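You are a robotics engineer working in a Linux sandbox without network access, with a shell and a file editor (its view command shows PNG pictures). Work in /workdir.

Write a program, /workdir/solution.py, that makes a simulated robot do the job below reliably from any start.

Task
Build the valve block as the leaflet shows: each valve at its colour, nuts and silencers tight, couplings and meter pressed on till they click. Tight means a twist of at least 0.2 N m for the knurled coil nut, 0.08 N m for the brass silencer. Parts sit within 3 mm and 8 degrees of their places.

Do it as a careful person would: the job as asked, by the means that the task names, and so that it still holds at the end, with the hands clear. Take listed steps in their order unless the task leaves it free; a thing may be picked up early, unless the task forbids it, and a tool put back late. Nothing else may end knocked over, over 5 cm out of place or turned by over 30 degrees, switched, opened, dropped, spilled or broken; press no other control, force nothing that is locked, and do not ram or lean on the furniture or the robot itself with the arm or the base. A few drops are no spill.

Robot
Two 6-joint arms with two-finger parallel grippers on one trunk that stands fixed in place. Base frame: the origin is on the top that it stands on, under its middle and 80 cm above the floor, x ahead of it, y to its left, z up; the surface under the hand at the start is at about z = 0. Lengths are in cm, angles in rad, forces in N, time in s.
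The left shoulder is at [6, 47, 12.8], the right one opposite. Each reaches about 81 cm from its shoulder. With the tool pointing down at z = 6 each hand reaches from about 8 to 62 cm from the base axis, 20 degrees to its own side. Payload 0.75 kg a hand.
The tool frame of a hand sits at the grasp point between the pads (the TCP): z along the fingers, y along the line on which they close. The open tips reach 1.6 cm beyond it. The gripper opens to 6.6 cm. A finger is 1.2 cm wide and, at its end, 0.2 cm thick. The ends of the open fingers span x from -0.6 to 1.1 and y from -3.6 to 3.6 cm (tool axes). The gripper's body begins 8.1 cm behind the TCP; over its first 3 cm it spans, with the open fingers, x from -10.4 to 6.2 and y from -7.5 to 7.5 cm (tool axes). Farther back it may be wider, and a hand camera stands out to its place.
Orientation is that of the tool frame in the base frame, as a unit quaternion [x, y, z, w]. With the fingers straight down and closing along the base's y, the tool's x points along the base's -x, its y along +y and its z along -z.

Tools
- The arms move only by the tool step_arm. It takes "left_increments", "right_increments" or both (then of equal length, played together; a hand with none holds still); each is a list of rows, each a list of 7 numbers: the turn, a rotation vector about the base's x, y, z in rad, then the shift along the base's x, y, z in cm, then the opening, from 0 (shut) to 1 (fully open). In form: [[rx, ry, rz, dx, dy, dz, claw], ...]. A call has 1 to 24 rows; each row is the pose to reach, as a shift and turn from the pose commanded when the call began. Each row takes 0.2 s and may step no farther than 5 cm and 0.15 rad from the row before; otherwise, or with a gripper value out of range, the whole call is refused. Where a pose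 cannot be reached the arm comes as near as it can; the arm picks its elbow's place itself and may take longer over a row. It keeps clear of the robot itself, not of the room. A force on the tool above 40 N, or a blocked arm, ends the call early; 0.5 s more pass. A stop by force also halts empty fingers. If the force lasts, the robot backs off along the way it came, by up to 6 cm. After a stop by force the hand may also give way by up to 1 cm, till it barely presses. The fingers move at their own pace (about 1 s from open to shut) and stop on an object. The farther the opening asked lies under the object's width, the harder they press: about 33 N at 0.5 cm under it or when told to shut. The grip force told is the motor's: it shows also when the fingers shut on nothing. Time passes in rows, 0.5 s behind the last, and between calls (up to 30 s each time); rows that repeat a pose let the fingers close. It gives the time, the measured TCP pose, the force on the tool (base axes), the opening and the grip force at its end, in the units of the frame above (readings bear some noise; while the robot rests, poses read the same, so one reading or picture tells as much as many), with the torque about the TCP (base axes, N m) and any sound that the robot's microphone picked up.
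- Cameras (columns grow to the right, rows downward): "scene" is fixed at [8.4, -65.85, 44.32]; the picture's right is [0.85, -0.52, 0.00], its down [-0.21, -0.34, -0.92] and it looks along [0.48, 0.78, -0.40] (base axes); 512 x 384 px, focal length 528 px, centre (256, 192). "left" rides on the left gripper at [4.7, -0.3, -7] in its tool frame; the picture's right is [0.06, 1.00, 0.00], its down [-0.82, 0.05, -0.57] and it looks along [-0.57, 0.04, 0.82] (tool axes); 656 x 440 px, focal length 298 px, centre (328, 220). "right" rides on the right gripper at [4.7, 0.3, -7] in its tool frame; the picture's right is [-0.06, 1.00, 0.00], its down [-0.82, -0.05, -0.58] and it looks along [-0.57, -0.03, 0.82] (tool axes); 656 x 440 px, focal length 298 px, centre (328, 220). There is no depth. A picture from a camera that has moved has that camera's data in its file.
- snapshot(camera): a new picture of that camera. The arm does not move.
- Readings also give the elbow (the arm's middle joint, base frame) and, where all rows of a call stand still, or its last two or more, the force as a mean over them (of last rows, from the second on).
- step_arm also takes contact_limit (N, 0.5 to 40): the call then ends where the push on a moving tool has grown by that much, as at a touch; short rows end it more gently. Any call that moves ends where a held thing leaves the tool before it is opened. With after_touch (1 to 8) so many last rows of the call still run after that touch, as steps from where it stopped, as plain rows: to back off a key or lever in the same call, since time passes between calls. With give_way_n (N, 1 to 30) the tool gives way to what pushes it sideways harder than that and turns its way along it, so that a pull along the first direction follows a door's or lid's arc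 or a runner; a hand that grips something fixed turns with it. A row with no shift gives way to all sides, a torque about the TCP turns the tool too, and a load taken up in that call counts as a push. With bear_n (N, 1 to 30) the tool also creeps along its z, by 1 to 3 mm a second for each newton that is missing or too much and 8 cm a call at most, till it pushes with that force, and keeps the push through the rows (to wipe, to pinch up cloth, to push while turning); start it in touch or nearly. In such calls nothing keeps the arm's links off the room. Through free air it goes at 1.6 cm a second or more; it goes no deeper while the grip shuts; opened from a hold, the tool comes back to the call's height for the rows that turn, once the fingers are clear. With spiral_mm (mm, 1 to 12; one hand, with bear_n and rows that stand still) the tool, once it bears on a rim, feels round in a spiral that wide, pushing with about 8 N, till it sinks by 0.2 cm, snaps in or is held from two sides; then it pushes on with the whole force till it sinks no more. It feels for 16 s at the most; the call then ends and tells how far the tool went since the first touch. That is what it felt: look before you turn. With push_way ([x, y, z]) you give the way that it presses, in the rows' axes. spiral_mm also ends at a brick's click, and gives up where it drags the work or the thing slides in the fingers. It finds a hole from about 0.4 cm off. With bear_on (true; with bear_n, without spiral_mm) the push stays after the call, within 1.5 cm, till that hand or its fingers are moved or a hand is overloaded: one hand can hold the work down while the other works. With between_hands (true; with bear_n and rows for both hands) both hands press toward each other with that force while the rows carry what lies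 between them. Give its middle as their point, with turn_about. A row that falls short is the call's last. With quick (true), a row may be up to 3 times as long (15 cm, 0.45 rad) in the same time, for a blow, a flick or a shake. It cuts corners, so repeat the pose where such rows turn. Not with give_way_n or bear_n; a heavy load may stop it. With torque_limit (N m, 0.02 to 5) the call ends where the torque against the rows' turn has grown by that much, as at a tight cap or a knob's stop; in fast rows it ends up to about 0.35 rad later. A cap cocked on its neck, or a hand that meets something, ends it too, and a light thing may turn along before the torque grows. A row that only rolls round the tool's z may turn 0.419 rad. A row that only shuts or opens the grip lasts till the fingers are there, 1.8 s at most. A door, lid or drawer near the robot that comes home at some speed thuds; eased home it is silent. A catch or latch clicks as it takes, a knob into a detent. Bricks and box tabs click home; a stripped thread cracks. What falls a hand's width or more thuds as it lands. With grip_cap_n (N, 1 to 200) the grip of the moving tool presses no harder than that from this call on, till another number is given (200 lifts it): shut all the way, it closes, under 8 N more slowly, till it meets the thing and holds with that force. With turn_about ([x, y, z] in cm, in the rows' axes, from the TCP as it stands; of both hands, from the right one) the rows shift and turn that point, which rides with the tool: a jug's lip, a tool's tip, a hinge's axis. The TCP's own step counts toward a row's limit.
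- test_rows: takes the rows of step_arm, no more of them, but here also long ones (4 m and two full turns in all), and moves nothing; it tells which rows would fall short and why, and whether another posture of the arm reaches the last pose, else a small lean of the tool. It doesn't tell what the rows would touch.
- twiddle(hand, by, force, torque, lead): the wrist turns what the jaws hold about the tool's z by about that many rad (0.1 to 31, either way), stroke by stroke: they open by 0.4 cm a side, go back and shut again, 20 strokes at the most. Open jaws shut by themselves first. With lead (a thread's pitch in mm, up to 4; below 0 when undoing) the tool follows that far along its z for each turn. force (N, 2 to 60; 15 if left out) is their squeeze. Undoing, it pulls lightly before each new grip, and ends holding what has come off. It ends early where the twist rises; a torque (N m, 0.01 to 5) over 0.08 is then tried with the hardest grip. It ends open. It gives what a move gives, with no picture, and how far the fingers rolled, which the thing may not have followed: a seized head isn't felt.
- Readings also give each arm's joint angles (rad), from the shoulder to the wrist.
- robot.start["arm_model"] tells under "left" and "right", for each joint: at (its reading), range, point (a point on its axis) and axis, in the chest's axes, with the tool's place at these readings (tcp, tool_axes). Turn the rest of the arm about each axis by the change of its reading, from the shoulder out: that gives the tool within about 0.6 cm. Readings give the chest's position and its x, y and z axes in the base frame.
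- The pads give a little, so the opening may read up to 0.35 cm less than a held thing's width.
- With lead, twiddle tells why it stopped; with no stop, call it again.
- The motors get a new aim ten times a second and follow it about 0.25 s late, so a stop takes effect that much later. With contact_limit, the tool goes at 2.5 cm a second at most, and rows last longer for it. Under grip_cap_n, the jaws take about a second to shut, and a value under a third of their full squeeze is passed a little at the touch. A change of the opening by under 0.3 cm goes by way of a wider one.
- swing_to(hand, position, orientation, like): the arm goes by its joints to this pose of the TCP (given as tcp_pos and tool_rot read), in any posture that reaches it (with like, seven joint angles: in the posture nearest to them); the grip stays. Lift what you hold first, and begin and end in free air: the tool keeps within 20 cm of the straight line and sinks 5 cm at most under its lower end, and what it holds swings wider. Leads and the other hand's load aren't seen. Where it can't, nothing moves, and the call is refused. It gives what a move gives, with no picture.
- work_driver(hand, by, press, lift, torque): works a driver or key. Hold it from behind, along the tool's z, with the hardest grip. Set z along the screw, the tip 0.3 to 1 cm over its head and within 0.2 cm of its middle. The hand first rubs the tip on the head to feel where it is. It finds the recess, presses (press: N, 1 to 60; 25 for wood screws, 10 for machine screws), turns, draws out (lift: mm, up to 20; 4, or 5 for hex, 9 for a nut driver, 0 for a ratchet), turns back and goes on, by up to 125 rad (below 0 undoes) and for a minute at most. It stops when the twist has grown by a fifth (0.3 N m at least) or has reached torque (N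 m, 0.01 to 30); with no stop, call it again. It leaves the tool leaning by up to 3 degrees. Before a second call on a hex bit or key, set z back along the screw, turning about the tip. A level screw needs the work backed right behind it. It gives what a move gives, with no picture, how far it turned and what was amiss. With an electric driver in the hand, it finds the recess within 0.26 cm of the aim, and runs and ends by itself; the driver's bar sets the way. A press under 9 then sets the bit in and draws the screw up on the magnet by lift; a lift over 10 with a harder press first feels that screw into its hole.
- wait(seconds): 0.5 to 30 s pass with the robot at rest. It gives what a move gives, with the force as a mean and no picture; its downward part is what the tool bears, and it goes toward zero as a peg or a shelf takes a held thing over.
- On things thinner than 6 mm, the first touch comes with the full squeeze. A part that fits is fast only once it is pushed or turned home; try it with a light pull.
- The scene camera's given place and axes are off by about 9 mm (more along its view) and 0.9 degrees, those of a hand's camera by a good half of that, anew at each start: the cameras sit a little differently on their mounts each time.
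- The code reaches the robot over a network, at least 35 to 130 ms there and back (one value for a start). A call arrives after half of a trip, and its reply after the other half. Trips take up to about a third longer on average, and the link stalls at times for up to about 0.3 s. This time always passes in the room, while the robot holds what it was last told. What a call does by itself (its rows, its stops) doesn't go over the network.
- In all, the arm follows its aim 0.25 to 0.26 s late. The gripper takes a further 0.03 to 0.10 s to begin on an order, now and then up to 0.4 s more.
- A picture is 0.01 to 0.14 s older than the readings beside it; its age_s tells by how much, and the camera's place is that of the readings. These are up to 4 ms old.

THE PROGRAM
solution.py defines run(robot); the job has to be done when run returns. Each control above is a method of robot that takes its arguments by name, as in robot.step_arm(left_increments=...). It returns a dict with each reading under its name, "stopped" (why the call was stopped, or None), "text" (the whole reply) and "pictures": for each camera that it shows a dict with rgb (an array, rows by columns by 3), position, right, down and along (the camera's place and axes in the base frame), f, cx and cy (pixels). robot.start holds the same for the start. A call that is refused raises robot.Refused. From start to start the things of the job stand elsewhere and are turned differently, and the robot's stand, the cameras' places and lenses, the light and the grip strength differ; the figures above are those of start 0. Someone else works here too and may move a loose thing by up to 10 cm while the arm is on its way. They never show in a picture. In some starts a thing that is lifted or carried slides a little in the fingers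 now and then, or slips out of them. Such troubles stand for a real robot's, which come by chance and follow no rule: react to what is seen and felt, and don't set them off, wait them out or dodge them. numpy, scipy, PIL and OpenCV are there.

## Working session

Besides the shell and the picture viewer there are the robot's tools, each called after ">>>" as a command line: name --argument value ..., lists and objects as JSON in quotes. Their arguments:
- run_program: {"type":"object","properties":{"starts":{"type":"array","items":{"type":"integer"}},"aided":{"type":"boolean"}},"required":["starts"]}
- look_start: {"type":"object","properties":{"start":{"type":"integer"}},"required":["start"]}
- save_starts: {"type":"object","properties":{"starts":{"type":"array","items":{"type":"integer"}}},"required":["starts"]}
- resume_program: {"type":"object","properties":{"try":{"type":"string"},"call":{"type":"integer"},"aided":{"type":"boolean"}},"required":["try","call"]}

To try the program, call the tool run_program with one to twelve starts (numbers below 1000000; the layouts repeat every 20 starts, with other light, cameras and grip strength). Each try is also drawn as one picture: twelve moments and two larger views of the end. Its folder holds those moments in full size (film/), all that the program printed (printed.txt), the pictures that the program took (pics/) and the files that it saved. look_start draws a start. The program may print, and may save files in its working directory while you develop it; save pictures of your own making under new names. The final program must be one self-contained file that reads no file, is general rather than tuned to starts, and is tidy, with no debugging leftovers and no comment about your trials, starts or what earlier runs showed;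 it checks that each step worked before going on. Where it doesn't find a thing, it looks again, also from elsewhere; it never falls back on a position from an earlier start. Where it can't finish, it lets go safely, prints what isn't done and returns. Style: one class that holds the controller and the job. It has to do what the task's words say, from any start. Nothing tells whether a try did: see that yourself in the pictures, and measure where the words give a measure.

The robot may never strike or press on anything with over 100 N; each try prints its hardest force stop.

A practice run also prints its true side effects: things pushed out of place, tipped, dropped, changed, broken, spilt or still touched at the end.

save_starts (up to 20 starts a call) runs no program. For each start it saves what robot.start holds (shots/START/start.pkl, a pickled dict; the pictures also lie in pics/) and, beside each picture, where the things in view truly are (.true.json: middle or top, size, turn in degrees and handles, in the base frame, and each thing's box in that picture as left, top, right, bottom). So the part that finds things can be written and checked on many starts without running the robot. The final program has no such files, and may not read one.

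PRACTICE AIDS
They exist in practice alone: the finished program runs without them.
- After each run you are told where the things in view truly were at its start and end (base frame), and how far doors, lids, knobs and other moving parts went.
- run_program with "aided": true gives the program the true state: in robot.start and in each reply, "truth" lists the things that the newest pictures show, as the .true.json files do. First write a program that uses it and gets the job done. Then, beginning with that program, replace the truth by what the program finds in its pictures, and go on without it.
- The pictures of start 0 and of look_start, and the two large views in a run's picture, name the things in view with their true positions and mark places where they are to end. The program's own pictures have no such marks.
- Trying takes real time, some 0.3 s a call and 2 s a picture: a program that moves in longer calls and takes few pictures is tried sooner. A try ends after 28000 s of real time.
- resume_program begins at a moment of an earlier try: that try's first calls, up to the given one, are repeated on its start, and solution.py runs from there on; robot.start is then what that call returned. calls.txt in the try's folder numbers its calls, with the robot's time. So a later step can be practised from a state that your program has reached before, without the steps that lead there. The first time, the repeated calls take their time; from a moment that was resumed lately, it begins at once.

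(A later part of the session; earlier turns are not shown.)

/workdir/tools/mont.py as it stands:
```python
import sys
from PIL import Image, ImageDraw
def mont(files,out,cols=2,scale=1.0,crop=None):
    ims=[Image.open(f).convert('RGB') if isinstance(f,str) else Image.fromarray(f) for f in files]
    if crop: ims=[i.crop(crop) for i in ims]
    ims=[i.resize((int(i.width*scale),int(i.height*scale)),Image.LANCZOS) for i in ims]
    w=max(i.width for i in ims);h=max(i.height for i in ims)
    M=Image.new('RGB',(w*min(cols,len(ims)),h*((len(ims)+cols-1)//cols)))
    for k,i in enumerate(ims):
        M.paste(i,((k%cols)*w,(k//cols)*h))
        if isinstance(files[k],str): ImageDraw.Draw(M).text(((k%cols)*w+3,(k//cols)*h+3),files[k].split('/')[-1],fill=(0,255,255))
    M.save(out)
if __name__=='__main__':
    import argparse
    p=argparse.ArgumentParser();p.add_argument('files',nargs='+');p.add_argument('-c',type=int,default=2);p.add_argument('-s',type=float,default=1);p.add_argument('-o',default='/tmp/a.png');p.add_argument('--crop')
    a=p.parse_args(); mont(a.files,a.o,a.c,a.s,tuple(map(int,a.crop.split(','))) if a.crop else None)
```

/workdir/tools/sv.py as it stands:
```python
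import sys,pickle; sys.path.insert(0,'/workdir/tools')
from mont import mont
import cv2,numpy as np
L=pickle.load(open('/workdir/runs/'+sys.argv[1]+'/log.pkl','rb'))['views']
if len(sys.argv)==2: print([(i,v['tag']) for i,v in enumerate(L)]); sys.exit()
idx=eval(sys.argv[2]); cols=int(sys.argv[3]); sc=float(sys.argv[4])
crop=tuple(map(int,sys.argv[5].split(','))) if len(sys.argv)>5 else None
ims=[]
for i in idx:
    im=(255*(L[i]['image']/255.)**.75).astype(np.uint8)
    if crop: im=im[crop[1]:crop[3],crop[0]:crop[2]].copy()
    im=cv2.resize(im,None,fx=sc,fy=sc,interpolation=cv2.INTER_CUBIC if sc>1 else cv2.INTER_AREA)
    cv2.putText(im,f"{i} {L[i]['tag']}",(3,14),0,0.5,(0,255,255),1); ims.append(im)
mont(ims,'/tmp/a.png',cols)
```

>>> run_program --starts '[9,29]' --aided true

```text
start 9: the program crashed; ended at 84 s after 60 calls; force stops 0; side effects: valve seal1 is still touched; picture: runs/011_start9/film.png
truly, at the start (base frame, cm): valve gasket middle [42.1, 26.0, 3.3], turned -90.0 degrees; blue valve middle [29.2, 22.4, 3.6], turned 127.0 degrees; solenoid coil middle [51.8, -3.9, 2.7], turned 2.0 degrees; valve gasket middle [42.1, 19.5, 3.3], turned -90.0 degrees; yellow valve middle [36.1, 32.8, 2.7], turned -155.0 degrees; solenoid coil middle [45.2, 2.0, 3.6], turned 57.0 degrees; valve gasket middle [42.1, 13.0, 3.3], turned -90.0 degrees; red valve middle [20.7, 27.9, 3.6], turned -161.0 degrees; solenoid coil middle [50.9, -26.2, 2.7], turned -126.0 degrees; knurled coil nut middle [43.2, -17.4, 3.0], turned -58.0 degrees; outlet coupling middle [38.1, -11.5, 3.6], turned -57.0 degrees; knurled coil nut middle [43.9, -22.3, 3.0], turned 159.0 degrees; outlet coupling middle [31.2, -20.6, 3.6], turned 120.0 degrees;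 knurled coil nut middle [39.6, -27.9, 3.0], turned 90.0 degrees; outlet coupling middle [35.0, -27.1, 3.6], turned -90.0 degrees; brass silencer middle [24.2, -22.2, 3.8], turned -109.0 degrees
truly, at the end (base frame, cm): valve gasket middle [42.1, 26.0, 3.3], turned -90.0 degrees; blue valve middle [29.2, 22.3, 3.6], turned 127.0 degrees; solenoid coil middle [51.8, -3.9, 2.7], turned 2.0 degrees; valve gasket middle [30.1, 0.0, 5.9], turned -90.0 degrees; yellow valve middle [36.1, 32.8, 2.7], turned -155.0 degrees; solenoid coil middle [45.2, 2.0, 3.6], turned 57.0 degrees; valve gasket middle [42.1, 13.0, 3.3], turned -90.0 degrees; red valve middle [20.7, 27.9, 3.6], turned -161.0 degrees; solenoid coil middle [50.9, -26.2, 2.7], turned -126.0 degrees; knurled coil nut middle [43.2, -17.4, 3.0], turned -58.0 degrees; outlet coupling middle [38.1, -11.5, 3.6], turned -57.0 degrees; knurled coil nut middle [43.9, -22.3, 3.0], turned 159.0 degrees; outlet coupling middle [31.2, -20.6, 3.6], turned 120.0 degrees; knurled coil nut middle [39.6, -27.9, 3.0], turned 90.0 degrees; outlet coupling middle [35.0, -27.1, 3.6], turned -90.0 degrees; brass silencer middle [24.2, -22.2, 3.8], turned -109.0 degrees
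]
  settle [ 0.33 -0.13  0.26] [ 0.29 -0.14  0.41] [0.   0.02 0.06]
  settle [-0.13  0.05 -0.19] [-0.08 -0.01 -0.01]
 at score 0.88 [-0.01  0.   -0.06] in hand [ 0.37 -0.    1.44]
shut t 64.2 F [2.6, -0.7, 6.9] M [0.02, 0.26, -0.02] w 3.09 31.4 lag [-0.39 -1.17  0.88  0.47 -0.19 -0.55]  
up t 67.3 F [2.1, -0.8, -4.7] M [-0.05, -0.17, 0.0] w 3.09 30.9 lag [-0.    0.63  0.99  0.3  -0.15 -0.04]  
 held score 0.59 [0.32 0.57 0.08] [ 0.3  -0.01  1.54]
  settle [0.   0.05 0.12]
 held score 0.74 [-0.25  0.37  0.03] [ 0.33 -0.    1.45]
  part at [ 0.04 -0.05  7.43] rot [0.57 0.18 0.3 ] block True drift [0.07 0.   0.03]
{'bear_n': 6, 'spiral_mm': 5} t 83.2 F [-1.4, 0.9, 2.5] M [0.22, 0.11, -0.02] w 3.09 31.0 lag [  0.04   0.76  13.47  -0.05 -14.52   0.33]  ['the left tool went since the first touch: [0.0, -0.05, -4.71]']
   moved [ 0.08  0.06 -6.36]
 held score 0.57 [-0.23  0.7  -0.14] [0.33 0.   1.44]
  part at [ 0.11 -0.03  1.02] rot [-1.04 -0.04  0.51] block True drift [-0.    0.01 -0.07]
Traceback (most recent call last):
  File "solution.py", line 15, in run
    held,P=insert(h,'gasket',held,at(0,0,0),7.02); down(h,'gasket',held,P,0); s.release(h,4.6)
                                                   ~~~~^^^^^^^^^^^^^^^^^^^^^
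  File "solution.py", line 12, in down
    s.move(h,*[s.angles_for(h,raised(T,-d)) for d in np.linspace(0,P[2,3]-z-.3,4)[1:]],pace=.6); s.state(h,'down'); s.measure(h,name,held)
    ~~~~~~^^^^^^^^^^^^^^^^^^^^^^^^^^^^^^^^^^^^^^^^^^^^^^^^^^^^^^^^^^^^^^^^^^^^^^^^^^^^^^^^^^^^^
  File "/workdir/src/f_job.py", line 103, in move
    return self.play(hand, aims, **options)
           ~~~~~~~~~^^^^^^^^^^^^^^^^^^^^^^^
  File "/workdir/src/f_job.py", line 75, in play
    self.call(hand, "step_arm", **{hand.name + "_increments": rows}, **options)
    ~~~~~~~~~^^^^^^^^^^^^^^^^^^^^^^^^^^^^^^^^^^^^^^^^^^^^^^^^^^^^^^^^^^^^^^^^^^
  File "/workdir/src/f_job.py", line 63, in call
    self.reply = getattr(self.robot, control)(**arguments)
                 ~~~~~~~~~~~~~~~~~~~~~~~~~~~~^^^^^^^^^^^^^
Refused: row 1 steps farther than a row can; nothing moved

start 29: the program ran to its end; ended at 453 s after 211 calls; force stops 0; side effects: none; picture: runs/011_start29/film.png
truly, at the start (base frame, cm): valve gasket middle [42.1, 26.0, 3.3], turned -90.0 degrees; blue valve middle [29.2, 22.4, 3.6], turned 127.0 degrees; solenoid coil middle [51.8, -3.9, 2.7], turned 2.0 degrees; valve gasket middle [42.1, 19.5, 3.3], turned -90.0 degrees; yellow valve middle [36.1, 32.8, 2.7], turned -155.0 degrees; solenoid coil middle [45.2, 2.0, 3.6], turned 57.0 degrees; valve gasket middle [42.1, 13.0, 3.3], turned -90.0 degrees; red valve middle [20.7, 27.9, 3.6], turned -161.0 degrees; solenoid coil middle [50.9, -26.2, 2.7], turned -126.0 degrees; knurled coil nut middle [43.2, -17.4, 3.0], turned -58.0 degrees; outlet coupling middle [38.1, -11.5, 3.6], turned -57.0 degrees; knurled coil nut middle [43.9, -22.3, 3.0], turned 159.0 degrees; outlet coupling middle [31.2, -20.6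, 3.6], turned 120.0 degrees; knurled coil nut middle [39.6, -27.9, 3.0], turned 90.0 degrees; outlet coupling middle [35.0, -27.1, 3.6], turned -90.0 degrees; brass silencer middle [24.2, -22.2, 3.8], turned -109.0 degrees
truly, at the end (base frame, cm): valve gasket middle [42.3, 26.4, 3.3], turned -90.0 degrees; blue valve middle [29.5, 22.7, 3.6], turned 127.0 degrees; solenoid coil middle [51.9, -3.7, 2.7], turned 2.0 degrees; valve gasket middle [30.5, 0.7, 4.8], turned -90.0 degrees; yellow valve middle [30.5, 0.7, 6.4], turned -92.0 degrees; solenoid coil middle [45.5, 2.4, 3.6], turned 57.0 degrees; valve gasket middle [42.3, 13.4, 3.3], turned -90.0 degrees; red valve middle [21.0, 28.3, 3.6], turned -161.0 degrees; solenoid coil middle [30.4, 0.7, 9.0], turned -127.0 degrees; knurled coil nut middle [15.3, 3.8, 0.8], turned 95.0 degrees; outlet coupling middle [27.4, 2.1, 5.2], turned -41.0 degrees; knurled coil nut middle [44.2, -21.9, 3.0], turned 159.0 degrees; brass silencer middle [26.3, -11.1, 6.3], turned -102.0 degrees; brass silencer middle [25.8, -28.0, 3.8], turned 92.0 degrees; pressure meter middle [35.8, 18.9, 3.9], turned -90.0 degrees; valve block middle [28.9, 0.7, 6.9], turned -90.0 degrees
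0.34  0.5 ] rot [ 3.2  -2.12 -0.73] block True drift [-0.01 -0.08  0.03]
open t 252.0 F [3.5, 5.4, 27.2] M [-0.56, 0.4, -0.06] w 2.88 0.2 lag [ 0.07 -0.01  0.01  0.34 -1.68 -0.07]  
silencer score 0.56 [-0.2  -0.1   0.07] arrive [-0.33 -0.58  0.09]
  settle [-0.16 -0.25  0.49] [-0.07 -0.13  0.53] [0.01 0.07 0.29]
  settle [-0.04 -0.14  0.28] [ 0.01 -0.04  0.29] [0.03 0.   0.08]
 at score 0.35 [ 0.07 -0.01 -0.02] in hand [-0.11  0.03  2.48]
shut t 264.1 F [4.5, 6.0, -0.3] M [0.25, -0.07, -0.03] w 1.55 27.9 lag [ 1.58  4.    1.85 -0.52 -2.89  1.29]  
up t 267.1 F [-0.4, 0.5, -5.0] M [0.08, -0.19, 0.03] w 1.55 28.0 lag [ 1.72  1.78  4.74 -0.55 -2.75  1.24]  
 held score 0.18 [-0.6  -0.59  6.94] [-0.03  0.01  2.5 ]
  settle [-0.18 -0.15 -0.42] [-0.12 -0.1   0.25]
 held score 0.59 [-0.6  -0.59  6.94] [0.05 0.04 2.43]
  part at [ -3.99 -11.69   0.94] rot [ 0.25 -0.25  0.52] block True drift [ 0.06 -0.   -0.1 ]
  settle [-0.1  -0.1   0.27] [-0.09 -0.13  0.28] [0.04 0.04 0.39] [0.09 0.05 0.39]
 held score 0.63 [-0.6  -0.59  6.94] [-0.    0.04  2.48]
  part at [ -4.13 -11.85   0.75] rot [ 0.28 -0.21  0.01] block True drift [ 0.01  0.01 -0.02]
{'bear_n': 4} t 276.6 F [-1.1, 0.9, 14.4] M [-0.35, 0.23, -0.02] w 1.55 28.4 lag [ 1.28  3.39  3.21 -0.53 -4.04  0.88]  
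   moved [ 0.06  0.07 -0.46]
 held score 0.62 [-0.6  -0.59  6.94] [-0.02  0.01  2.59]
  part at [ -4.05 -11.79   0.21] rot [ 0.58 -0.27 -0.14] block True drift [-0.01  0.02  0.01]
{'by': 31, 'force': 15, 'lead': 1.25, 'torque': 0.12} t 343.2 F [-1.6, -3.6, 0.3] M [0.07, -0.08, 0.05] w 6.61 0.0 lag [ -0.82   1.27  -0.85   0.77  -0.25 122.23]  ['fingers rolled: 4.049', 'strokes: 4']
   moved [  -2.39   -1.48 -123.33] [ 0.48  0.24 -0.52]
tool [ -3.54 -11.5    2.28] -116.5728805125497
{'by': 31, 'force': 15, 'lead': 1.25, 'torque': 0.12} t 414.9 F [-4.1, -3.4, 2.2] M [0.12, 0.0, 0.02] w 6.59 0.1 lag [ 0.55  1.45 -0.67  0.01 -0.41 -4.24]  ['fingers rolled: 1.065', 'strokes: 2']
   moved [-0.26  0.35  4.79] [-0.21  0.44 -0.74]
tool [ -3.66 -10.95   1.55] -111.80415882402835
{'by': 31, 'force': 15, 'lead': 1.25, 'torque': 0.12} t 448.9 F [-1.3, -1.8, -0.5] M [0.19, -0.02, 0.05] w 1.55 14.1 lag [ -0.01   0.36  -0.68   0.33   0.48 -21.71] the arm has no room for the strokes ['fingers rolled: 1.065', 'strokes: 3']
   moved [ 0.68  0.74 21.57] [-0.08  0.11  0.05]
tool [ -3.73 -10.73   1.6 ] -90.30313628297931
open t 450.3 F [-1.8, -4.1, -1.7] M [0.19, -0.08, 0.02] w 3.04 0.3 lag [-0.13 -0.09  0.18  0.06  0.41  0.07]
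```

```bash
cd /workdir; tail -n +20 runs/011_start29/printed.txt | cut -c1-330 | head -150
```

```text
up t 63.4 F [1.9, -2.0, -4.8] M [-0.19, -0.15, 0.0] w 3.1 28.1 lag [-0.1   1.11  0.36  0.61  0.13 -0.31]  
 held score 0.61 [0.39 0.52 0.25] [ 0.25 -0.    1.37]
  settle [-0.04  0.14 -0.33] [-0.04  0.11 -0.14]
 held score 0.74 [0.04 0.44 0.08] [0.27 0.   1.28]
  part at [ 0.02 -0.16  7.64] rot [0.01 0.06 0.16] block True drift [ 0.04 -0.03  0.01]
  settle [-0.02  0.16 -0.22] [-0.02  0.11 -0.03] [0.   0.03 0.24]
 held score 0.76 [-0.04  0.49  0.12] [ 0.27 -0.    1.29]
  part at [-0.04 -0.01  7.16] rot [ 0.31  0.43 -0.21] block True drift [-0.01  0.01 -0.01]
{'bear_n': 6, 'spiral_mm': 5} t 82.9 F [-0.9, 1.9, 1.8] M [0.18, 0.05, 0.01] w 3.1 27.9 lag [  0.06   1.19  12.43  -0.39 -13.78   0.42]  
   moved [ 0.17  0.03 -6.65]
 held score 0.57 [0.01 0.81 0.16] [ 0.28 -0.    1.27]
  part at [ 0.11 -0.03  0.5 ] rot [-1.15 -0.24  0.16] block True drift [-0.03 -0.   -0.03]
open t 84.4 F [1.2, -1.8, 2.9] M [0.26, 0.06, -0.01] w 4.59 0.0 lag [-0.13  0.06  0.13 -0.04 -0.18  0.02]  
yellow valve score 0.92 [-0.11  0.1  -0.02] arrive [-0.06  0.    0.19]
  settle [ 0.24 -0.24  1.05] [ 0.26 -0.2   0.98] [ 0.21 -0.05  0.39]
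  settle [-0.08  0.08 -0.  ]
 at score 0.95 [-0.03  0.01  0.02] in hand [ 0.08 -0.02  2.43]
shut t 97.2 F [2.0, 0.1, 4.4] M [0.12, 0.24, 0.03] w 3.1 28.3 lag [-0.63  0.2  -0.92  1.1   1.34 -1.14]  
up t 100.2 F [1.6, -1.3, -4.0] M [-0.05, -0.22, 0.03] w 3.1 27.9 lag [-0.39  1.81 -0.77  0.79  1.21 -0.52]  
 held score 0.93 [ 0.78 -1.55 -0.03] [ 0.   -0.04  2.3 ]
  settle [-0.05 -0.11 -0.01]
 held score 0.78 [ 0.28 -1.52 -0.08] [ 0.02 -0.02  2.28]
  part at [-0.01  0.19  7.48] rot [0.52 0.17 0.16] block True drift [-0.01  0.07  0.04]
  settle [ 0.   -0.17 -0.06] [-0.07 -0.1  -0.1 ] [-0.05 -0.02  0.01]
 held score 0.8 [ 0.1  -1.56 -0.3 ] [ 0.02 -0.    2.28]
  part at [ 0.02 -0.03  7.39] rot [ 0.17  0.01 -0.06] block True drift [-0.01 -0.03 -0.02]
{'bear_n': 6, 'spiral_mm': 5} t 120.8 F [0.0, -1.3, 3.2] M [0.19, 0.08, 0.02] w 3.1 27.6 lag [ -0.33   0.89  13.92   0.13 -15.11  -0.12]  ['the left tool went since the first touch: [0.01, 0.09, -5.12]']
   moved [-0.03  0.12 -6.72]
 held score 0.61 [-0.19 -2.01 -0.01] [ 0.02 -0.    2.29]
  part at [0.01 0.   0.64] rot [-0.97 -0.95 -0.01] block True drift [ 0.02 -0.02 -0.02]
open t 122.4 F [-5.6, 11.2, -1.7] M [-0.2, -0.13, 0.01] w 4.61 0.0 lag [-0.25  0.42 -0.21  0.04  0.43 -0.17]  
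coil score 0.87 [-0.15 -0.04  0.09] arrive [0.33 0.19 0.2 ]
  settle [0.1  0.03 0.19]
  settle [0.18 0.08 0.09] [0.34 0.16 0.43] [-0.04  0.1  -0.01]
 at score 0.87 [0.03 0.   0.01] in hand [0.04 0.07 2.46]
shut t 136.2 F [3.2, 1.4, 0.1] M [0.05, 0.08, 0.0] w 2.9 28.0 lag [-0.33  0.34  1.06  0.57 -0.38 -0.72]  
up t 139.1 F [1.4, 0.9, -6.1] M [0.07, -0.21, 0.02] w 2.9 28.0 lag [-0.02  1.39  0.73  0.33 -0.32 -0.16]  
 held score 0.9 [-0.19 -1.63  3.32] [0.09 0.   2.48]
  settle [-0.07 -0.04 -0.51] [-0.02 -0.05  0.21]
 held score 0.87 [-0.19 -1.62  3.32] [0.08 0.   2.48]
  part at [ 0.   -0.01  7.16] rot [-0.13  0.18 -0.04] block True drift [ 0.   -0.02 -0.01]
{'bear_n': 6, 'spiral_mm': 5} t 165.1 F [4.8, 4.4, 8.6] M [-0.42, 0.06, -0.03] w 2.86 28.1 lag [  0.04   0.41   9.81  -0.71 -10.77   0.82]  ['the right tool went since the first touch: [0.07, 0.19, -0.17]']
   moved [ 0.09  0.31 -4.17]
 held score 0.68 [-0.19 -1.63  3.32] [ 0.1  -0.01  2.35]
  part at [0.02 0.09 3.1 ] rot [ 1.39 -1.09 -1.06] block True drift [-0.12 -0.25 -0.01]
open t 166.6 F [-1.7, -2.4, 1.5] M [0.04, -0.08, 0.02] w 4.37 0.1 lag [ 1.23  0.33 -0.19  0.26  0.2  -0.04]  
nut score 0.83 [-0.15 -0.09  0.1 ] arrive [0.41 0.45 0.62]
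  settle [0.13 0.11 0.29]
  settle [ 0.02 -0.01  0.27] [0.15 0.11 0.46] [0.19 0.08 0.32] [0.2  0.05 0.19] [ 0.08 -0.01  0.04]
 at score 0.77 [ 0.04 -0.01 -0.05] in hand [-0.12 -0.01  2.01]
shut t 178.1 F [6.1, 4.9, 0.6] M [-0.14, 0.18, -0.01] w 2.48 27.9 lag [ 0.97  0.54  2.    0.8  -0.59 -0.46]  
up t 181.0 F [0.2, 1.1, -4.8] M [0.08, -0.19, -0.01] w 2.48 28.1 lag [ 1.2   0.68  2.39  0.29 -0.56 -0.1 ]  
 held score 0.69 [-0.5  -0.85 -1.71] [-0.24 -0.    2.26]
  settle [ 0.11 -0.06 -0.43] [ 0.16 -0.01 -0.05]
 held score 0.71 [-0.49 -0.85 -1.71] [-0.25 -0.    2.27]
  part at [-0.13 -0.    7.46] rot [ 0.06  0.22 -0.13] block True drift [0.04 0.02 0.  ]
  settle [ 0.12  0.   -0.04] [ 0.02 -0.02  0.22]
 held score 0.69 [-0.49 -0.85 -1.71] [-0.25 -0.    2.26]
  part at [-0.06 -0.02  7.22] rot [0.03 0.2  0.36] block True drift [-0.01 -0.01 -0.02]
{'bear_n': 4} t 189.1 F [-4.1, -6.7, 2.4] M [0.05, -0.03, -0.02] w 2.48 28.2 lag [ 1.23  0.11  2.21  0.36 -2.18 -0.11]  
   moved [ 0.05  0.08 -0.43]
 held score 0.7 [-0.49 -0.85 -1.71] [-0.25 -0.    2.26]
  part at [-0.02  0.06  6.84] rot [ 0.51 -0.06  0.38] block True drift [ 0.01 -0.01  0.02]
{'by': 3, 'force': 15, 'lead': 1.25} t 210.4 F [0.8, 0.7, 0.3] M [0.03, 0.01, -0.02] w 0.0 0.0 lag [ 0.1   0.07 -0.35  0.13  0.23 77.2 ] the grip shut on nothing ['fingers rolled: 1.571', 'strokes: 2']
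   moved [ -1.35  -0.21 -77.13] [-0.09  0.07  0.1 ]
{'by': 31, 'force': 15, 'lead': 1.25, 'torque': 0.3} t 212.6 F [0.0, 0.7, -0.6] M [0.02, 0.01, 0.02] w 0.0 0.1 lag [ 0.    0.   -0.02  0.    0.02 -0.  ] the jaws are shut, and hold nothing ['fingers rolled: 0.0', 'strokes: 0']
   moved [ 0.04  0.02 -0.01] [-0.   -0.11 -0.01]
t: 212.6
left_tcp_pos: [22.46, 38.57, 25.24]
left_tool_rot: [0.004, 1.0, 0.01, 0.006]
left_ft_force: [0.5, -0.4, 0.9]
left_mean force: [0.33, -0.38, -0.08]
left_moment: [0.06, -0.02, -0.01]
left_grip_width: 4.61
left_gripper_force: 0.0
left_joint angles: [0.499, -0.574, 0.0, 2.012, -0.024, 1.702, 0.487]
left_elbow: [-3.9, 52.41, 41.2]
right_tcp_pos: [29.32, 1.7, 13.55]
right_tool_rot: [0.613, 0.79, 0.025, 0.008]
right_ft_force: [0.0, 0.7, -0.6]
right_mean force: [0.08, 0.52, 0.07]
right_moment: [0.02, 0.01, 0.02]
right_grip_width: 0.0
right_gripper_force: 0.1
right_joint angles: [1.134, 0.661, 0.0, 0.887, -0.026, 1.548, 2.454]
right_elbow: [15.8, -26.0, 32.8]
chest position: [-0.0, -0.0, 12.81]
chest axes: [[1.0, 0.0, 0.0], [0.0, 1.0, 0.0], [0.0, 0.0, 1.0]]
fingers rolled: 0.0
strokes: 0
stopped: the jaws are shut, and hold nothing
tool [-0.33  0.25  9.21] -78.46074773095754
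open t 214.4 F [0.3, -0.4, -0.5] M [0.01, -0.01, -0.01] w 4.37 0.0 lag [-0.06 -0.32  0.57  0.03 -0.28 -0.05]  
coupling score 0.83 [-0.04 -0.09 -0.08] arrive [ 0.02  0.06 -0.47]
  settle [0.   0.06 0.06]
  settle [0.05 0.08 0.26] [0.18 0.15 0.24] [0.13 0.08 0.22] [-0.   -0.05  0.03]
 at score 0.85 [ 0.01 -0.01  0.02] in hand [ 0.   -0.04  2.69]
shut t 226.7 F [3.2, 3.7, -0.5] M [-0.16, 0.04, 0.02] w 1.39 28.0 lag [-0.57  1.02 -0.79  1.63  2.23 -1.47]  
up t 229.7 F [0.1, 1.0, -5.3] M [0.11, -0.14, 0.02] w 1.39 27.8 lag [-0.39  2.27 -2.    1.13  2.63 -0.96]  
 held score 0.76 [ 0.11 -0.57 -5.8 ] [-0.14  0.    2.72]
  settle [ 0.07  0.09 -0.12]
 held score 0.69 [ 0.11 -0.57 -5.8 ] [-0.13 -0.    2.7 ]
  part at [-4.76 -0.11  2.  ] rot [ 0.06 -0.49  0.1 ] block True drift [-0.09 -0.01  0.05]
  settle [ 0.18  0.12 -0.18] [0.1  0.25 0.23] [0.04 0.16 0.13] [-0.13 -0.07  0.09]
 held score 0.7 [ 0.11 -0.57 -5.8 ] [-0.14 -0.    2.72]
  part at [-4.46  0.12  1.68] rot [ 0.36 -0.48 -0.12] block True drift [ 0.01  0.02 -0.03]
  settle [-0.12 -0.1   0.14] [-0.16 -0.07  0.12] [-0.12 -0.09  0.1 ] [-0.   -0.01  0.09]
 held score 0.66 [ 0.11 -0.57 -5.8 ] [-0.13 -0.    2.71]
  part at [-4.57 -0.01  1.75] rot [ 0.1  -0.38 -0.11] block True drift [ 0.   -0.02  0.01]
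{'bear_n': 4} t 241.2 F [1.8, 5.7, 11.6] M [-0.38, 0.24, -0.07] w 1.39 27.6 lag [-0.63  0.79  0.65  1.43 -1.25 -0.8 ]  
   moved [ 0.13  0.25 -0.34]
 held score 0.72 [ 0.11 -0.57 -5.8 ] [-0.13  0.    2.7 ]
  part at [-4.44  0.32  1.41] rot [ 1.2  -0.81 -0.15] block True drift [-0.01 -0.    0.01]
{'bear_n': 8} t 243.5 F [-0.1, -0.1, 10.8] M [-0.3, 0.21, 0.0] w 1.39 28.1 lag [ 0.03  0.01 -0.01 -0.08 -0.15  0.05]  
   moved [0.02 0.03 0.01]
 held score 0.72 [ 0.11 -0.57 -5.8 ] [-0.13  0.01  2.7 ]
  part at [-4.41  0.37  1.41] rot [ 1.38 -0.86 -0.17] block True drift [-0.    0.01  0.01]
{'bear_n': 12} t 245.8 F [0.6, 2.0, 14.2] M [-0.38, 0.23, -0.01] w 1.39 28.0 lag [-0.01 -0.12  0.25  0.08 -0.71 -0.02]  
   moved [ 0.03  0.14 -0.01]
 held score 0.72 [ 0.11 -0.57 -5.8 ] [-0.13  0.01  2.7 ]
  part at [-4.38  0.48  1.41] rot [ 1.85 -1.1  -0.17] block True drift [-0.01 -0.04  0.01]
{'bear_n': 20} t 248.1 F [1.3, -0.3, 19.9] M [-0.48, 0.33, -0.04] w 1.4 28.1 lag [-0.3   0.15  0.53 -0.28 -1.63  0.04]  
   moved [ 0.45  0.18 -0.37]
 held score 0.54 [ 0.11 -0.57 -5.8 ] [-0.22  0.02  2.43]
  part at [-3.84  0.66  1.29] rot [ 2.69 -1.58 -0.42] block True drift [ 0.   -0.04  0.  ]
{'bear_n': 30} t 250.5 F [-0.3, -4.7, 31.9] M [-0.78, 0.5, 0.06] w 1.39 27.6 lag [-0.6   0.28  0.87 -0.17 -1.97 -0.38]  
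   moved [ 0.67  0.   -0.66]
 held score 0.15 [ 0.11 -0.57 -5.8 ] [-0.3  -0.28  2.58]
  part at [-3.12  0.34  0.5 ] rot [ 3.2  -2.12 -0.73] block True drift [-0.01 -0.08  0.03]
open t 252.0 F [3.5, 5.4, 27.2] M [-0.56, 0.4, -0.06] w 2.88 0.2 lag [ 0.07 -0.01  0.01  0.34 -1.68 -0.07]  
silencer score 0.56 [-0.2  -0.1   0.07] arrive [-0.33 -0.58  0.09]
  settle [-0.16 -0.25  0.49] [-0.07 -0.13  0.53] [0.01 0.07 0.29]
  settle [-0.04 -0.14  0.28] [ 0.01 -0.04  0.29] [0.03 0.   0.08]
 at score 0.35 [ 0.07 -0.01 -0.02] in hand [-0.11  0.03  2.48]
shut t 264.1 F [4.5, 6.0, -0.3] M [0.25, -0.07, -0.03] w 1.55 27.9 lag [ 1.58  4.    1.85 -0.52 -2.89  1.29]  
up t 267.1 F [-0.4, 0.5, -5.0] M [0.08, -0.19, 0.03] w 1.55 28.0 lag [ 1.72  1.78  4.74 -0.55 -2.75  1.24]  
 held score 0.18 [-0.6  -0.59  6.94] [-0.03  0.01  2.5 ]
  settle [-0.18 -0.15 -0.42] [-0.12 -0.1   0.25]
 held score 0.59 [-0.6  -0.59  6.94] [0.05 0.04 2.43]
  part at [ -3.99 -11.69   0.94] rot [ 0.25 -0.25  0.52] block True drift [ 0.06 -0.   -0.1 ]
  settle [-0.1  -0.1   0.27] [-0.09 -0.13  0.28] [0.04 0.04 0.39] [0.09 0.05 0.39]
 held score 0.63 [-0.6  -0.59  6.94] [-0.    0.04  2.48]
  part at [ -4.13 -11.85   0.75] rot [ 0.28 -0.21  0.01] block True drift [ 0.01  0.01 -0.02]
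{'bear_n': 4} t 276.6 F [-1.1, 0.9, 14.4] M [-0.35, 0.23, -0.02] w 1.55 28.4 lag [ 1.28  3.39  3.21 -0.53 -4.04  0.88]  
   moved [ 0.06  0.07 -0.46]
 held score 0.62 [-0.6  -0.59  6.94] [-0.02  0.01  2.59]
  part at [ -4.05 -11.79   0.21] rot [ 0.58 -0.27 -0.14] block True drift [-0.01  0.02  0.01]
{'by': 31, 'force': 15, 'lead': 1.25, 'torque': 0.12} t 343.2 F [-1.6, -3.6, 0.3] M [0.07, -0.08, 0.05] w 6.61 0.0 lag [ -0.82   1.27  -0.85   0.77  -0.25 122.23]  ['fingers rolled: 4.049', 'strokes: 4']
   moved [  -2.39   -1.48 -123.33] [ 0.48  0.24 -0.52]
tool [ -3.54 -11.5    2.28] -116.5728805125497
```

View /workdir/runs/011_start29/film.png

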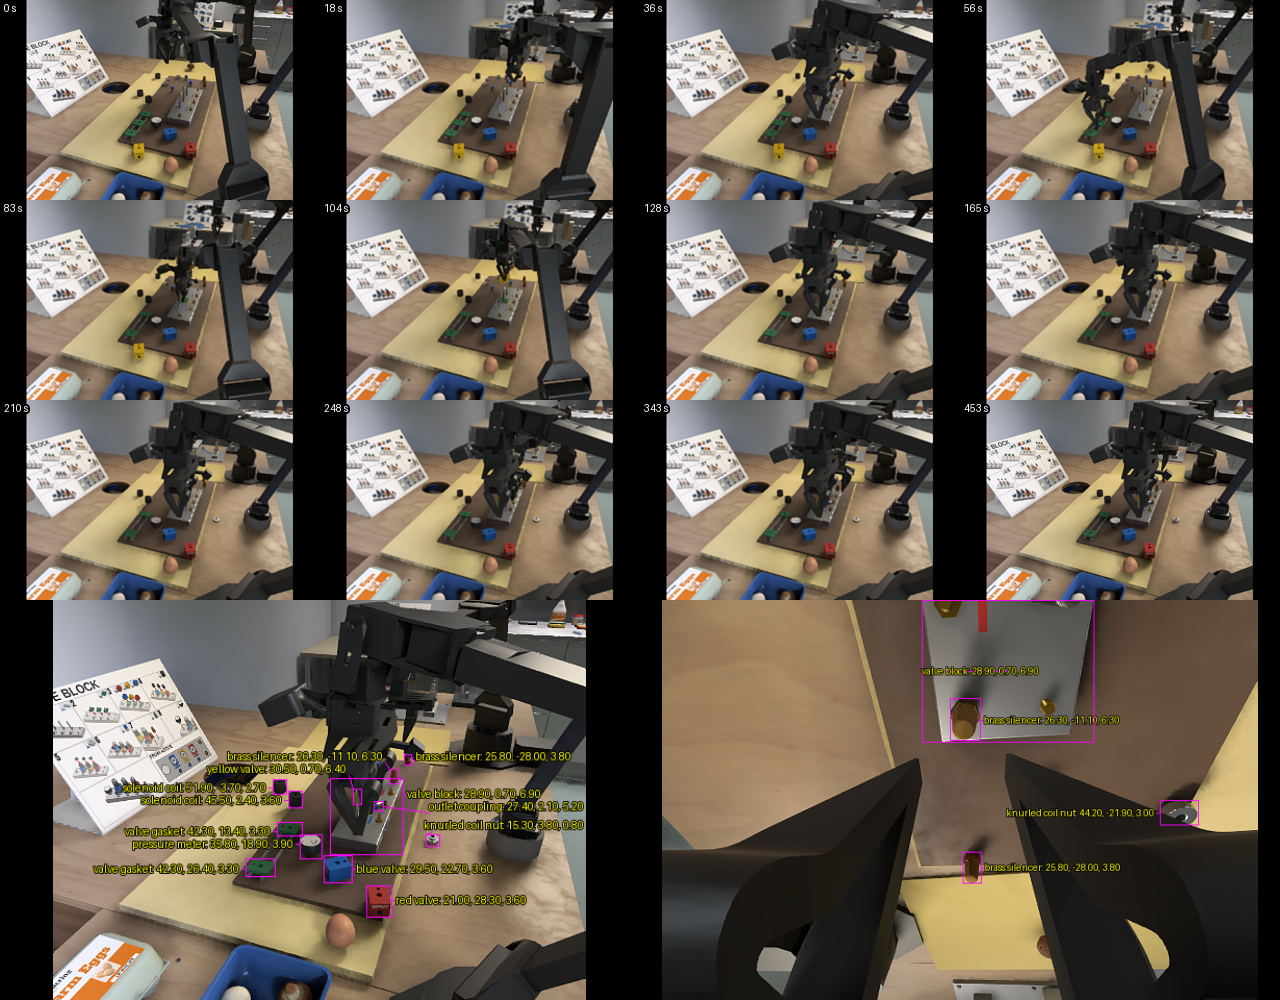

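```bash
cd /workdir; head -12 runs/011_start29/calls.txt | cut -c1-200; tail -22 runs/011_start29/calls.txt | cut -c1-200; ls runs/011_start29; python3 tools/sv.py 011_start29
```

```text
1 3.2 s step_arm
2 5.4 s step_arm
3 6.8 s step_arm
4 6.8 s snapshot
5 8.4 s step_arm
6 8.5 s snapshot
7 10.3 s step_arm
8 10.3 s snapshot
9 11.8 s step_arm
10 11.8 s snapshot
11 14.1 s step_arm
12 14.1 s snapshot
190 267.1 s snapshot
191 268.7 s step_arm
192 269.9 s step_arm
193 271.1 s step_arm
194 271.9 s step_arm
195 271.9 s snapshot
196 272.8 s step_arm
197 273.5 s step_arm
198 274.3 s step_arm
199 274.4 s snapshot
200 276.6 s step_arm
201 276.6 s snapshot
202 343.2 s twiddle
203 343.2 s snapshot
204 414.9 s twiddle
205 414.9 s snapshot
206 415.2 s snapshot
207 448.9 s twiddle
208 448.9 s snapshot
209 450.3 s step_arm
210 453.1 s step_arm
211 453.2 s snapshot
calls.txt
film
film.png
log.pkl
pics
printed.txt
solution.py
[(0, ''), (1, ''), (2, ''), (3, ''), (4, ''), (5, ''), (6, ''), (7, ''), (8, ''), (9, ''), (10, ''), (11, ''), (12, ''), (13, ''), (14, ''), (15, ''), (16, ''), (17, ''), (18, 'gasket pre'), (19, 'gasket at'), (20, 'gasket held'), (21, 'gasket fit'), (22, 'gasket fit'), (23, 'gasket fit'), (24, 'after'), (25, 'yellow valve pre'), (26, 'yellow valve at'), (27, 'yellow valve held'), (28, 'yellow valve fit'), (29, 'yellow valve fit'), (30, 'yellow valve fit'), (31, 'after'), (32, 'coil pre'), (33, 'coil at'), (34, 'coil held'), (35, 'coil fit'), (36, 'coil fit'), (37, 'after'), (38, 'nut pre'), (39, 'nut at'), (40, 'nut held'), (41, 'nut fit'), (42, 'nut fit'), (43, 'nut fit'), (44, 'nut tw'), (45, 'nut tw'), (46, 'after'), (47, 'coupling pre'), (48, 'coupling at'), (49, 'coupling held'), (50, 'coupling fit'), (51, 'coupling fit'), (52, 'coupling fit'), (53, 'coupling fit'),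 (54, 'coupling fit'), (55, 'coupling fit'), (56, 'coupling fit'), (57, 'coupling fit'), (58, 'after'), (59, 'silencer pre'), (60, 'silencer at'), (61, 'silencer held'), (62, 'silencer fit'), (63, 'silencer fit'), (64, 'silencer fit'), (65, 'sil tw'), (66, 'sil tw'), (67, 'sil tw'), (68, 'after')]
```

```bash
cd /workdir; python3 tools/sv.py 011_start29 "[42,43,44,48,52,53,60,63,64,65,66,68]" 4 2 230,40,430,280
```

```text
(no output)
```

View /tmp/a.png

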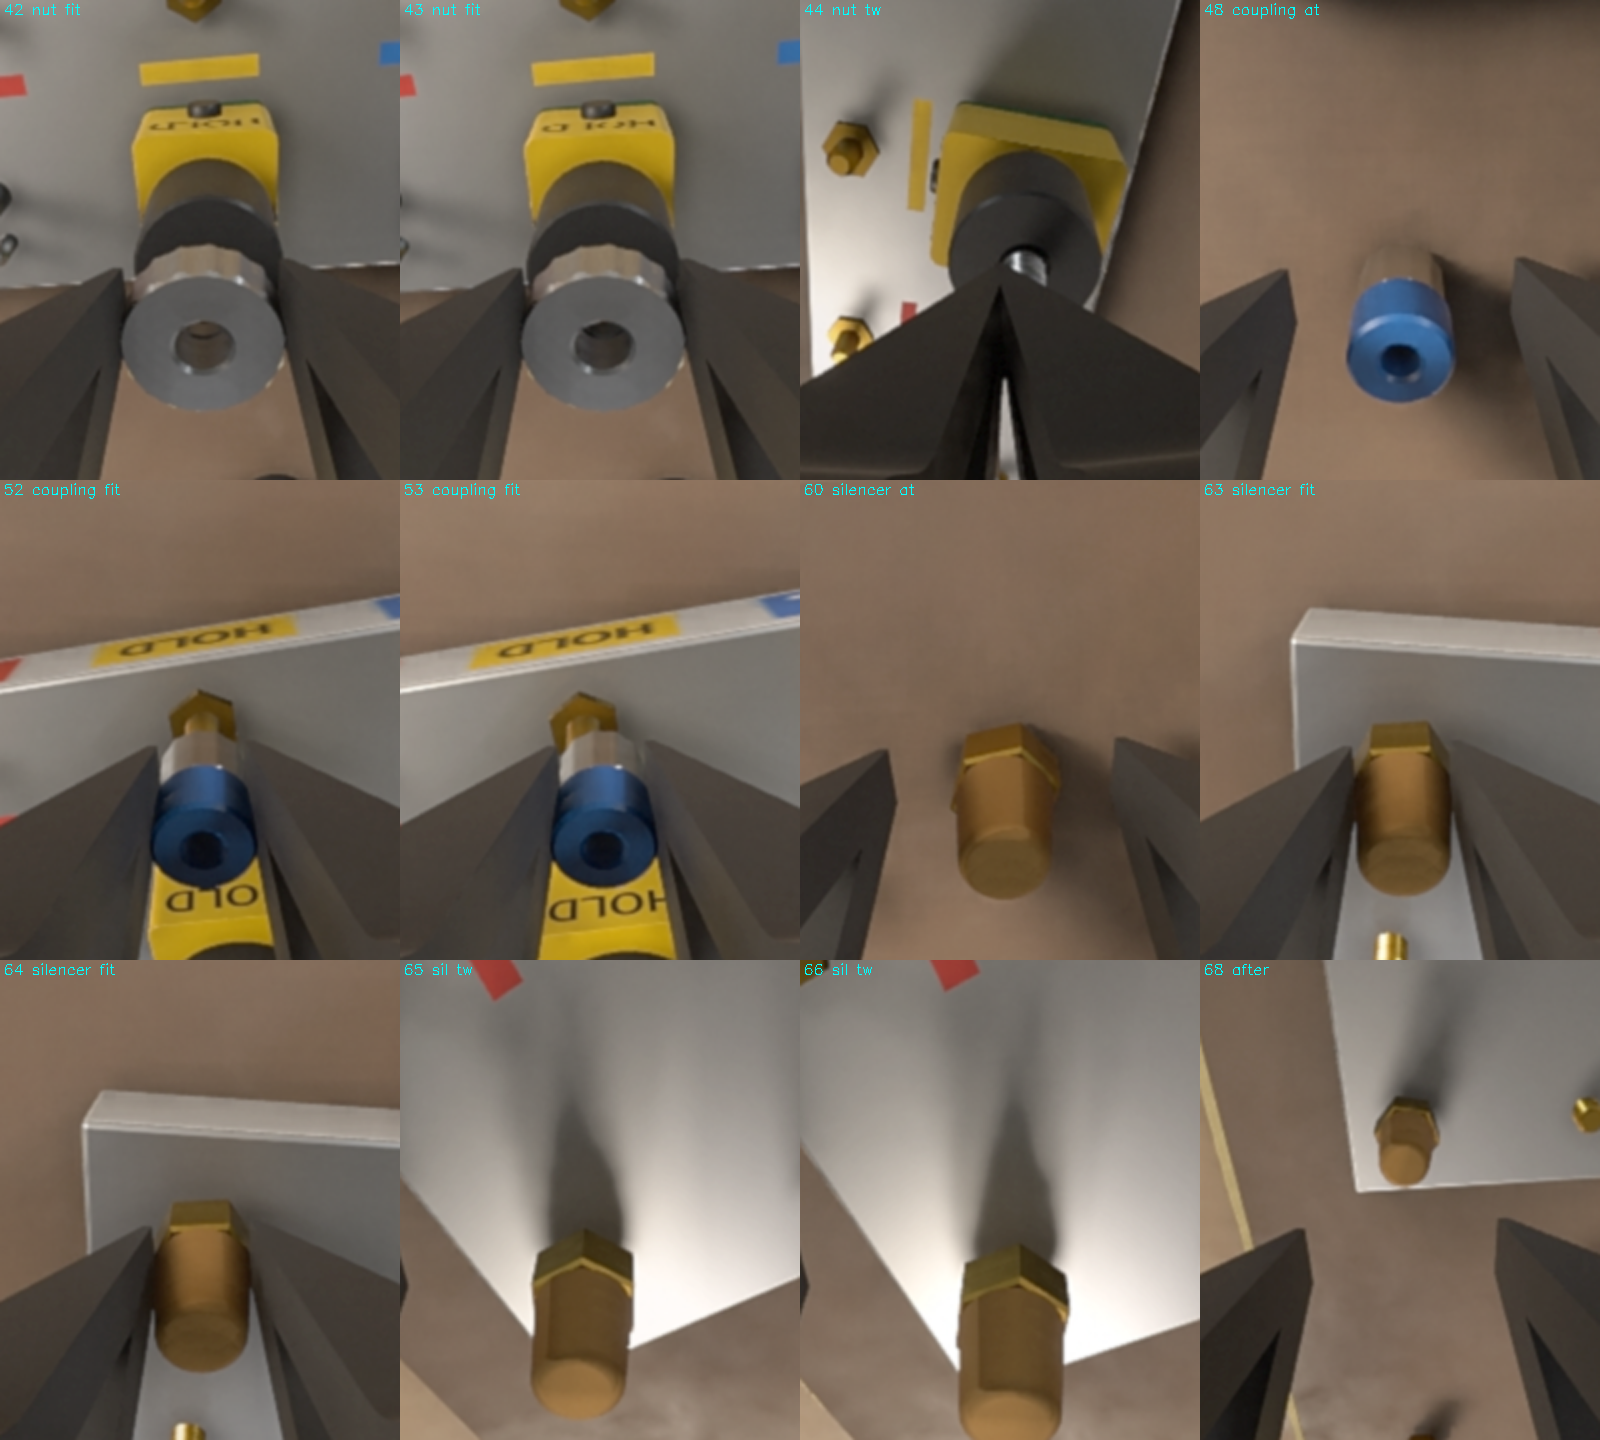

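```bash
cd /workdir; cat dev/ba.py; cat tools/ba2.py | head -60; python3 tools/sv.py 011_start29 "[38,39,40,59,60,61,47,48,49]" 3 4 260,90,400,260; python3 tools/sv.py 009_start0
```

```text
from h import *
def hulldist(view,frame,shape,pts):
    u=project(view,apply(frame,shape.points)); i=cv2.convexHull(u.astype(np.float32),returnPoints=False).ravel()
    a=u[i];t=np.roll(a,-1,0)-a;n=t[:,::-1]*[1,-1]/np.maximum(norm(t,axis=1),1e-9)[:,None]; n*=np.sign(np.sum(n*(a-u.mean(0)),1))[:,None]
    ok=norm(t,axis=1)>1e-3
    return (pts@n[ok].T-np.sum(n*a,1)[ok]).max(1)
def adjust(sets,modelfn,P,fixed=(),sig=.3,reaches=(6,4,3,3,2,2),verbose=True):
    """sets: list of namespace(pose,guess,spread,sights=[(view,parent,hidden,arg)])"""
    K=[k for k in P if k not in fixed]; P=dict(P); P0=dict(P)
    for reach in reaches:
        cache={}
        def M(j,arg):
            if (j,arg) not in cache: cache[j,arg]=modelfn({**P,**({K[j]:P[K[j]]+1e-3} if j>=0 else {})},arg)
            return cache[j,arg]
        H=np.eye(len(K))/sig**2; b=np.array([P0[k]-P[k] for k in K])/sig**2; keep=[]; es=[]
        for s in sets:
            Js=[];Bs=[];E=[];Wt=[]; s.edges=[]
            for view,parent,hidden,arg in s.sights:
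                m=M(-1,arg); ed=outline(view,m,parent@s.pose,hidden); u=project(view,apply(parent@s.pose,ed.points))
                if not len(u): continue
                sh,st=nearest_edges(view,u,ed.normals,ed.tints,reach); pts=u+sh[:,None]*ed.normals; ed.miss=sh; ed.sharp=np.clip((st-1.5)/5,0,1); s.edges.append(ed)
                def res(m,fr):
                    r=np.zeros(len(u))
                    for k in set(ed.shapes): i=ed.shapes==k; r[i]=hulldist(view,parent@fr,m[k],pts[i])
                    return r
                e=res(m,s.pose); I=np.eye(6)*1e-4
                Js.append(np.array([(e-res(m,s.pose@pose(d[:3],d[3:])))/1e-4 for d in I]).T)
                Bs.append(np.array([(e-res(M(j,arg),s.pose))/1e-3 for j in range(len(K))]).T)
                E.append(e); Wt.append(ed.weights*ed.sharp/(1+(e/(reach*.4))**2)**2)
            J=np.vstack(Js);B=np.vstack(Bs);e=np.concatenate(E);w=np.concatenate(Wt); pr=np.diag(1/np.square(s.spread))
            A=inv(J.T@(J*w[:,None])+pr); g=J.T@(w*e)+pr@twist(np.eye(4),inv(s.pose)@s.guess); JB=J.T@(B*w[:,None])
            H+=B.T@(B*w[:,None])-JB.T@A@JB; b+=B.T@(w*e)-JB.T@A@g; keep.append((A,g,JB)); es.append(np.median(abs(e[w>.01])))
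        d=np.linalg.solve(H,b)
        for k,v in zip(K,d): P[k]+=v
        for s,(A,g,JB) in zip(sets,keep): c=A@(g-JB@d); s.pose=s.pose@pose(c[:3],c[3:])
        if verbose: print('reach',reach,'err',np.round(np.mean(es),3),flush=True)
    print({k:round(float(v),3) for k,v in P.items()}); print('sd',{k:round(float(v),3) for k,v in zip(K,np.sqrt(np.diag(inv(H))))})
    return P
import sys; sys.path.insert(0,'tools')
from ba1 import *
from mont import mont
Cs=pickle.load(open('/tmp/Cs.pkl','rb')); imgs=[prep(l['pic']['rgb']) for l in L]
x=np.array(list(P.values()))
for rnd in range(8):
    M=model(dict(zip(K,x))); infs=[]
    dM=[model(dict(zip(K,x+np.eye(len(x))[j]*1e-3))) for j in range(len(x))]
    off=np.cumsum([0]+[len(m[1]) for m in M]); V=np.vstack([m[1] for m in M]); dV=np.stack([(np.vstack([m[1] for m in d])-V)/1e-3 for d in dM],2)
    H=np.eye(len(x))*1.;b=np.zeros(len(x)); es=[]
    for i,l in enumerate(L):
        Cs[i],f=fit(imgs[i],M,Cs[i],(4,3) if rnd<4 else (2.5,2),masks[l['cam']]); infs.append(f); C=Cs[i]; S=f['S']
        X=S[:,4:7];nr=S[:,7:9];c=ap(C,X);e=f['tgt']-np.sum(proj(c)*nr,1); w=f['w0']/(1+(e/(1.5 if rnd<4 else .7))**2)**2
        g=np.c_[nr*F/c[:,2:],-F*np.sum(nr*c[:,:2],1)/c[:,2]**2]@C[:3,:3]; J=np.c_[np.cross(X,g),g]
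        k=S[:,0].astype(int); dX=dV[off[k]+S[:,1].astype(int)]*(1-S[:,3,None,None])+dV[off[k]+S[:,2].astype(int)]*S[:,3,None,None]
        B=np.einsum('ni,nij->nj',g,dX); A=np.linalg.inv(J.T@(J*w[:,None])); JB=J.T@(B*w[:,None])
        H+=B.T@(B*w[:,None])-JB.T@A@JB; b+=B.T@(w*e)-JB.T@A@(J.T@(w*e)); es.append(np.median(abs(e[f['w0']>.5])))
    j=K.index('mz');H[j,j]+=1e7
    x=x+np.linalg.solve(H,b); print(rnd,np.round(np.mean(es),3))
P=dict(zip(K,np.round(x,3).tolist())); print(P); print(np.round(es,2))
pickle.dump((P,Cs),open('/tmp/ba2.pkl','wb'))
mont([draw(L[i]['pic']['rgb'],Cs[i],infs[i],2)[:600] for i in(1,7,13,17,26,32)],'/tmp/a.png',2,.75)
# scale from the read positions
for cam in('left','right'):
    I=[i for i,l in enumerate(L) if l['cam']==cam]
    a=np.array([inv(Cs[i])[:3,3] for i in I]); r=np.array([L[i]['pic']['position'] for i in I])
    a0=a-a.mean(0);r0=r-r.mean(0); print(cam,'scale',np.sum(a0*r0)/np.sum(a0*a0),'origin',r.mean(0)-a.mean(0))
[(0, ''), (1, ''), (2, ''), (3, ''), (4, ''), (5, ''), (6, ''), (7, ''), (8, ''), (9, 'gasket pre'), (10, 'gasket at'), (11, 'gasket held'), (12, 'gasket fit'), (13, 'gasket fit'), (14, 'gasket fit'), (15, 'gasket fit'), (16, 'gasket fit'), (17, 'after'), (18, 'gasket pre'), (19, 'gasket at'), (20, 'gasket held'), (21, 'gasket fit'), (22, 'gasket fit'), (23, 'gasket fit'), (24, 'after'), (25, 'gasket pre'), (26, 'gasket at'), (27, 'gasket held')]
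```

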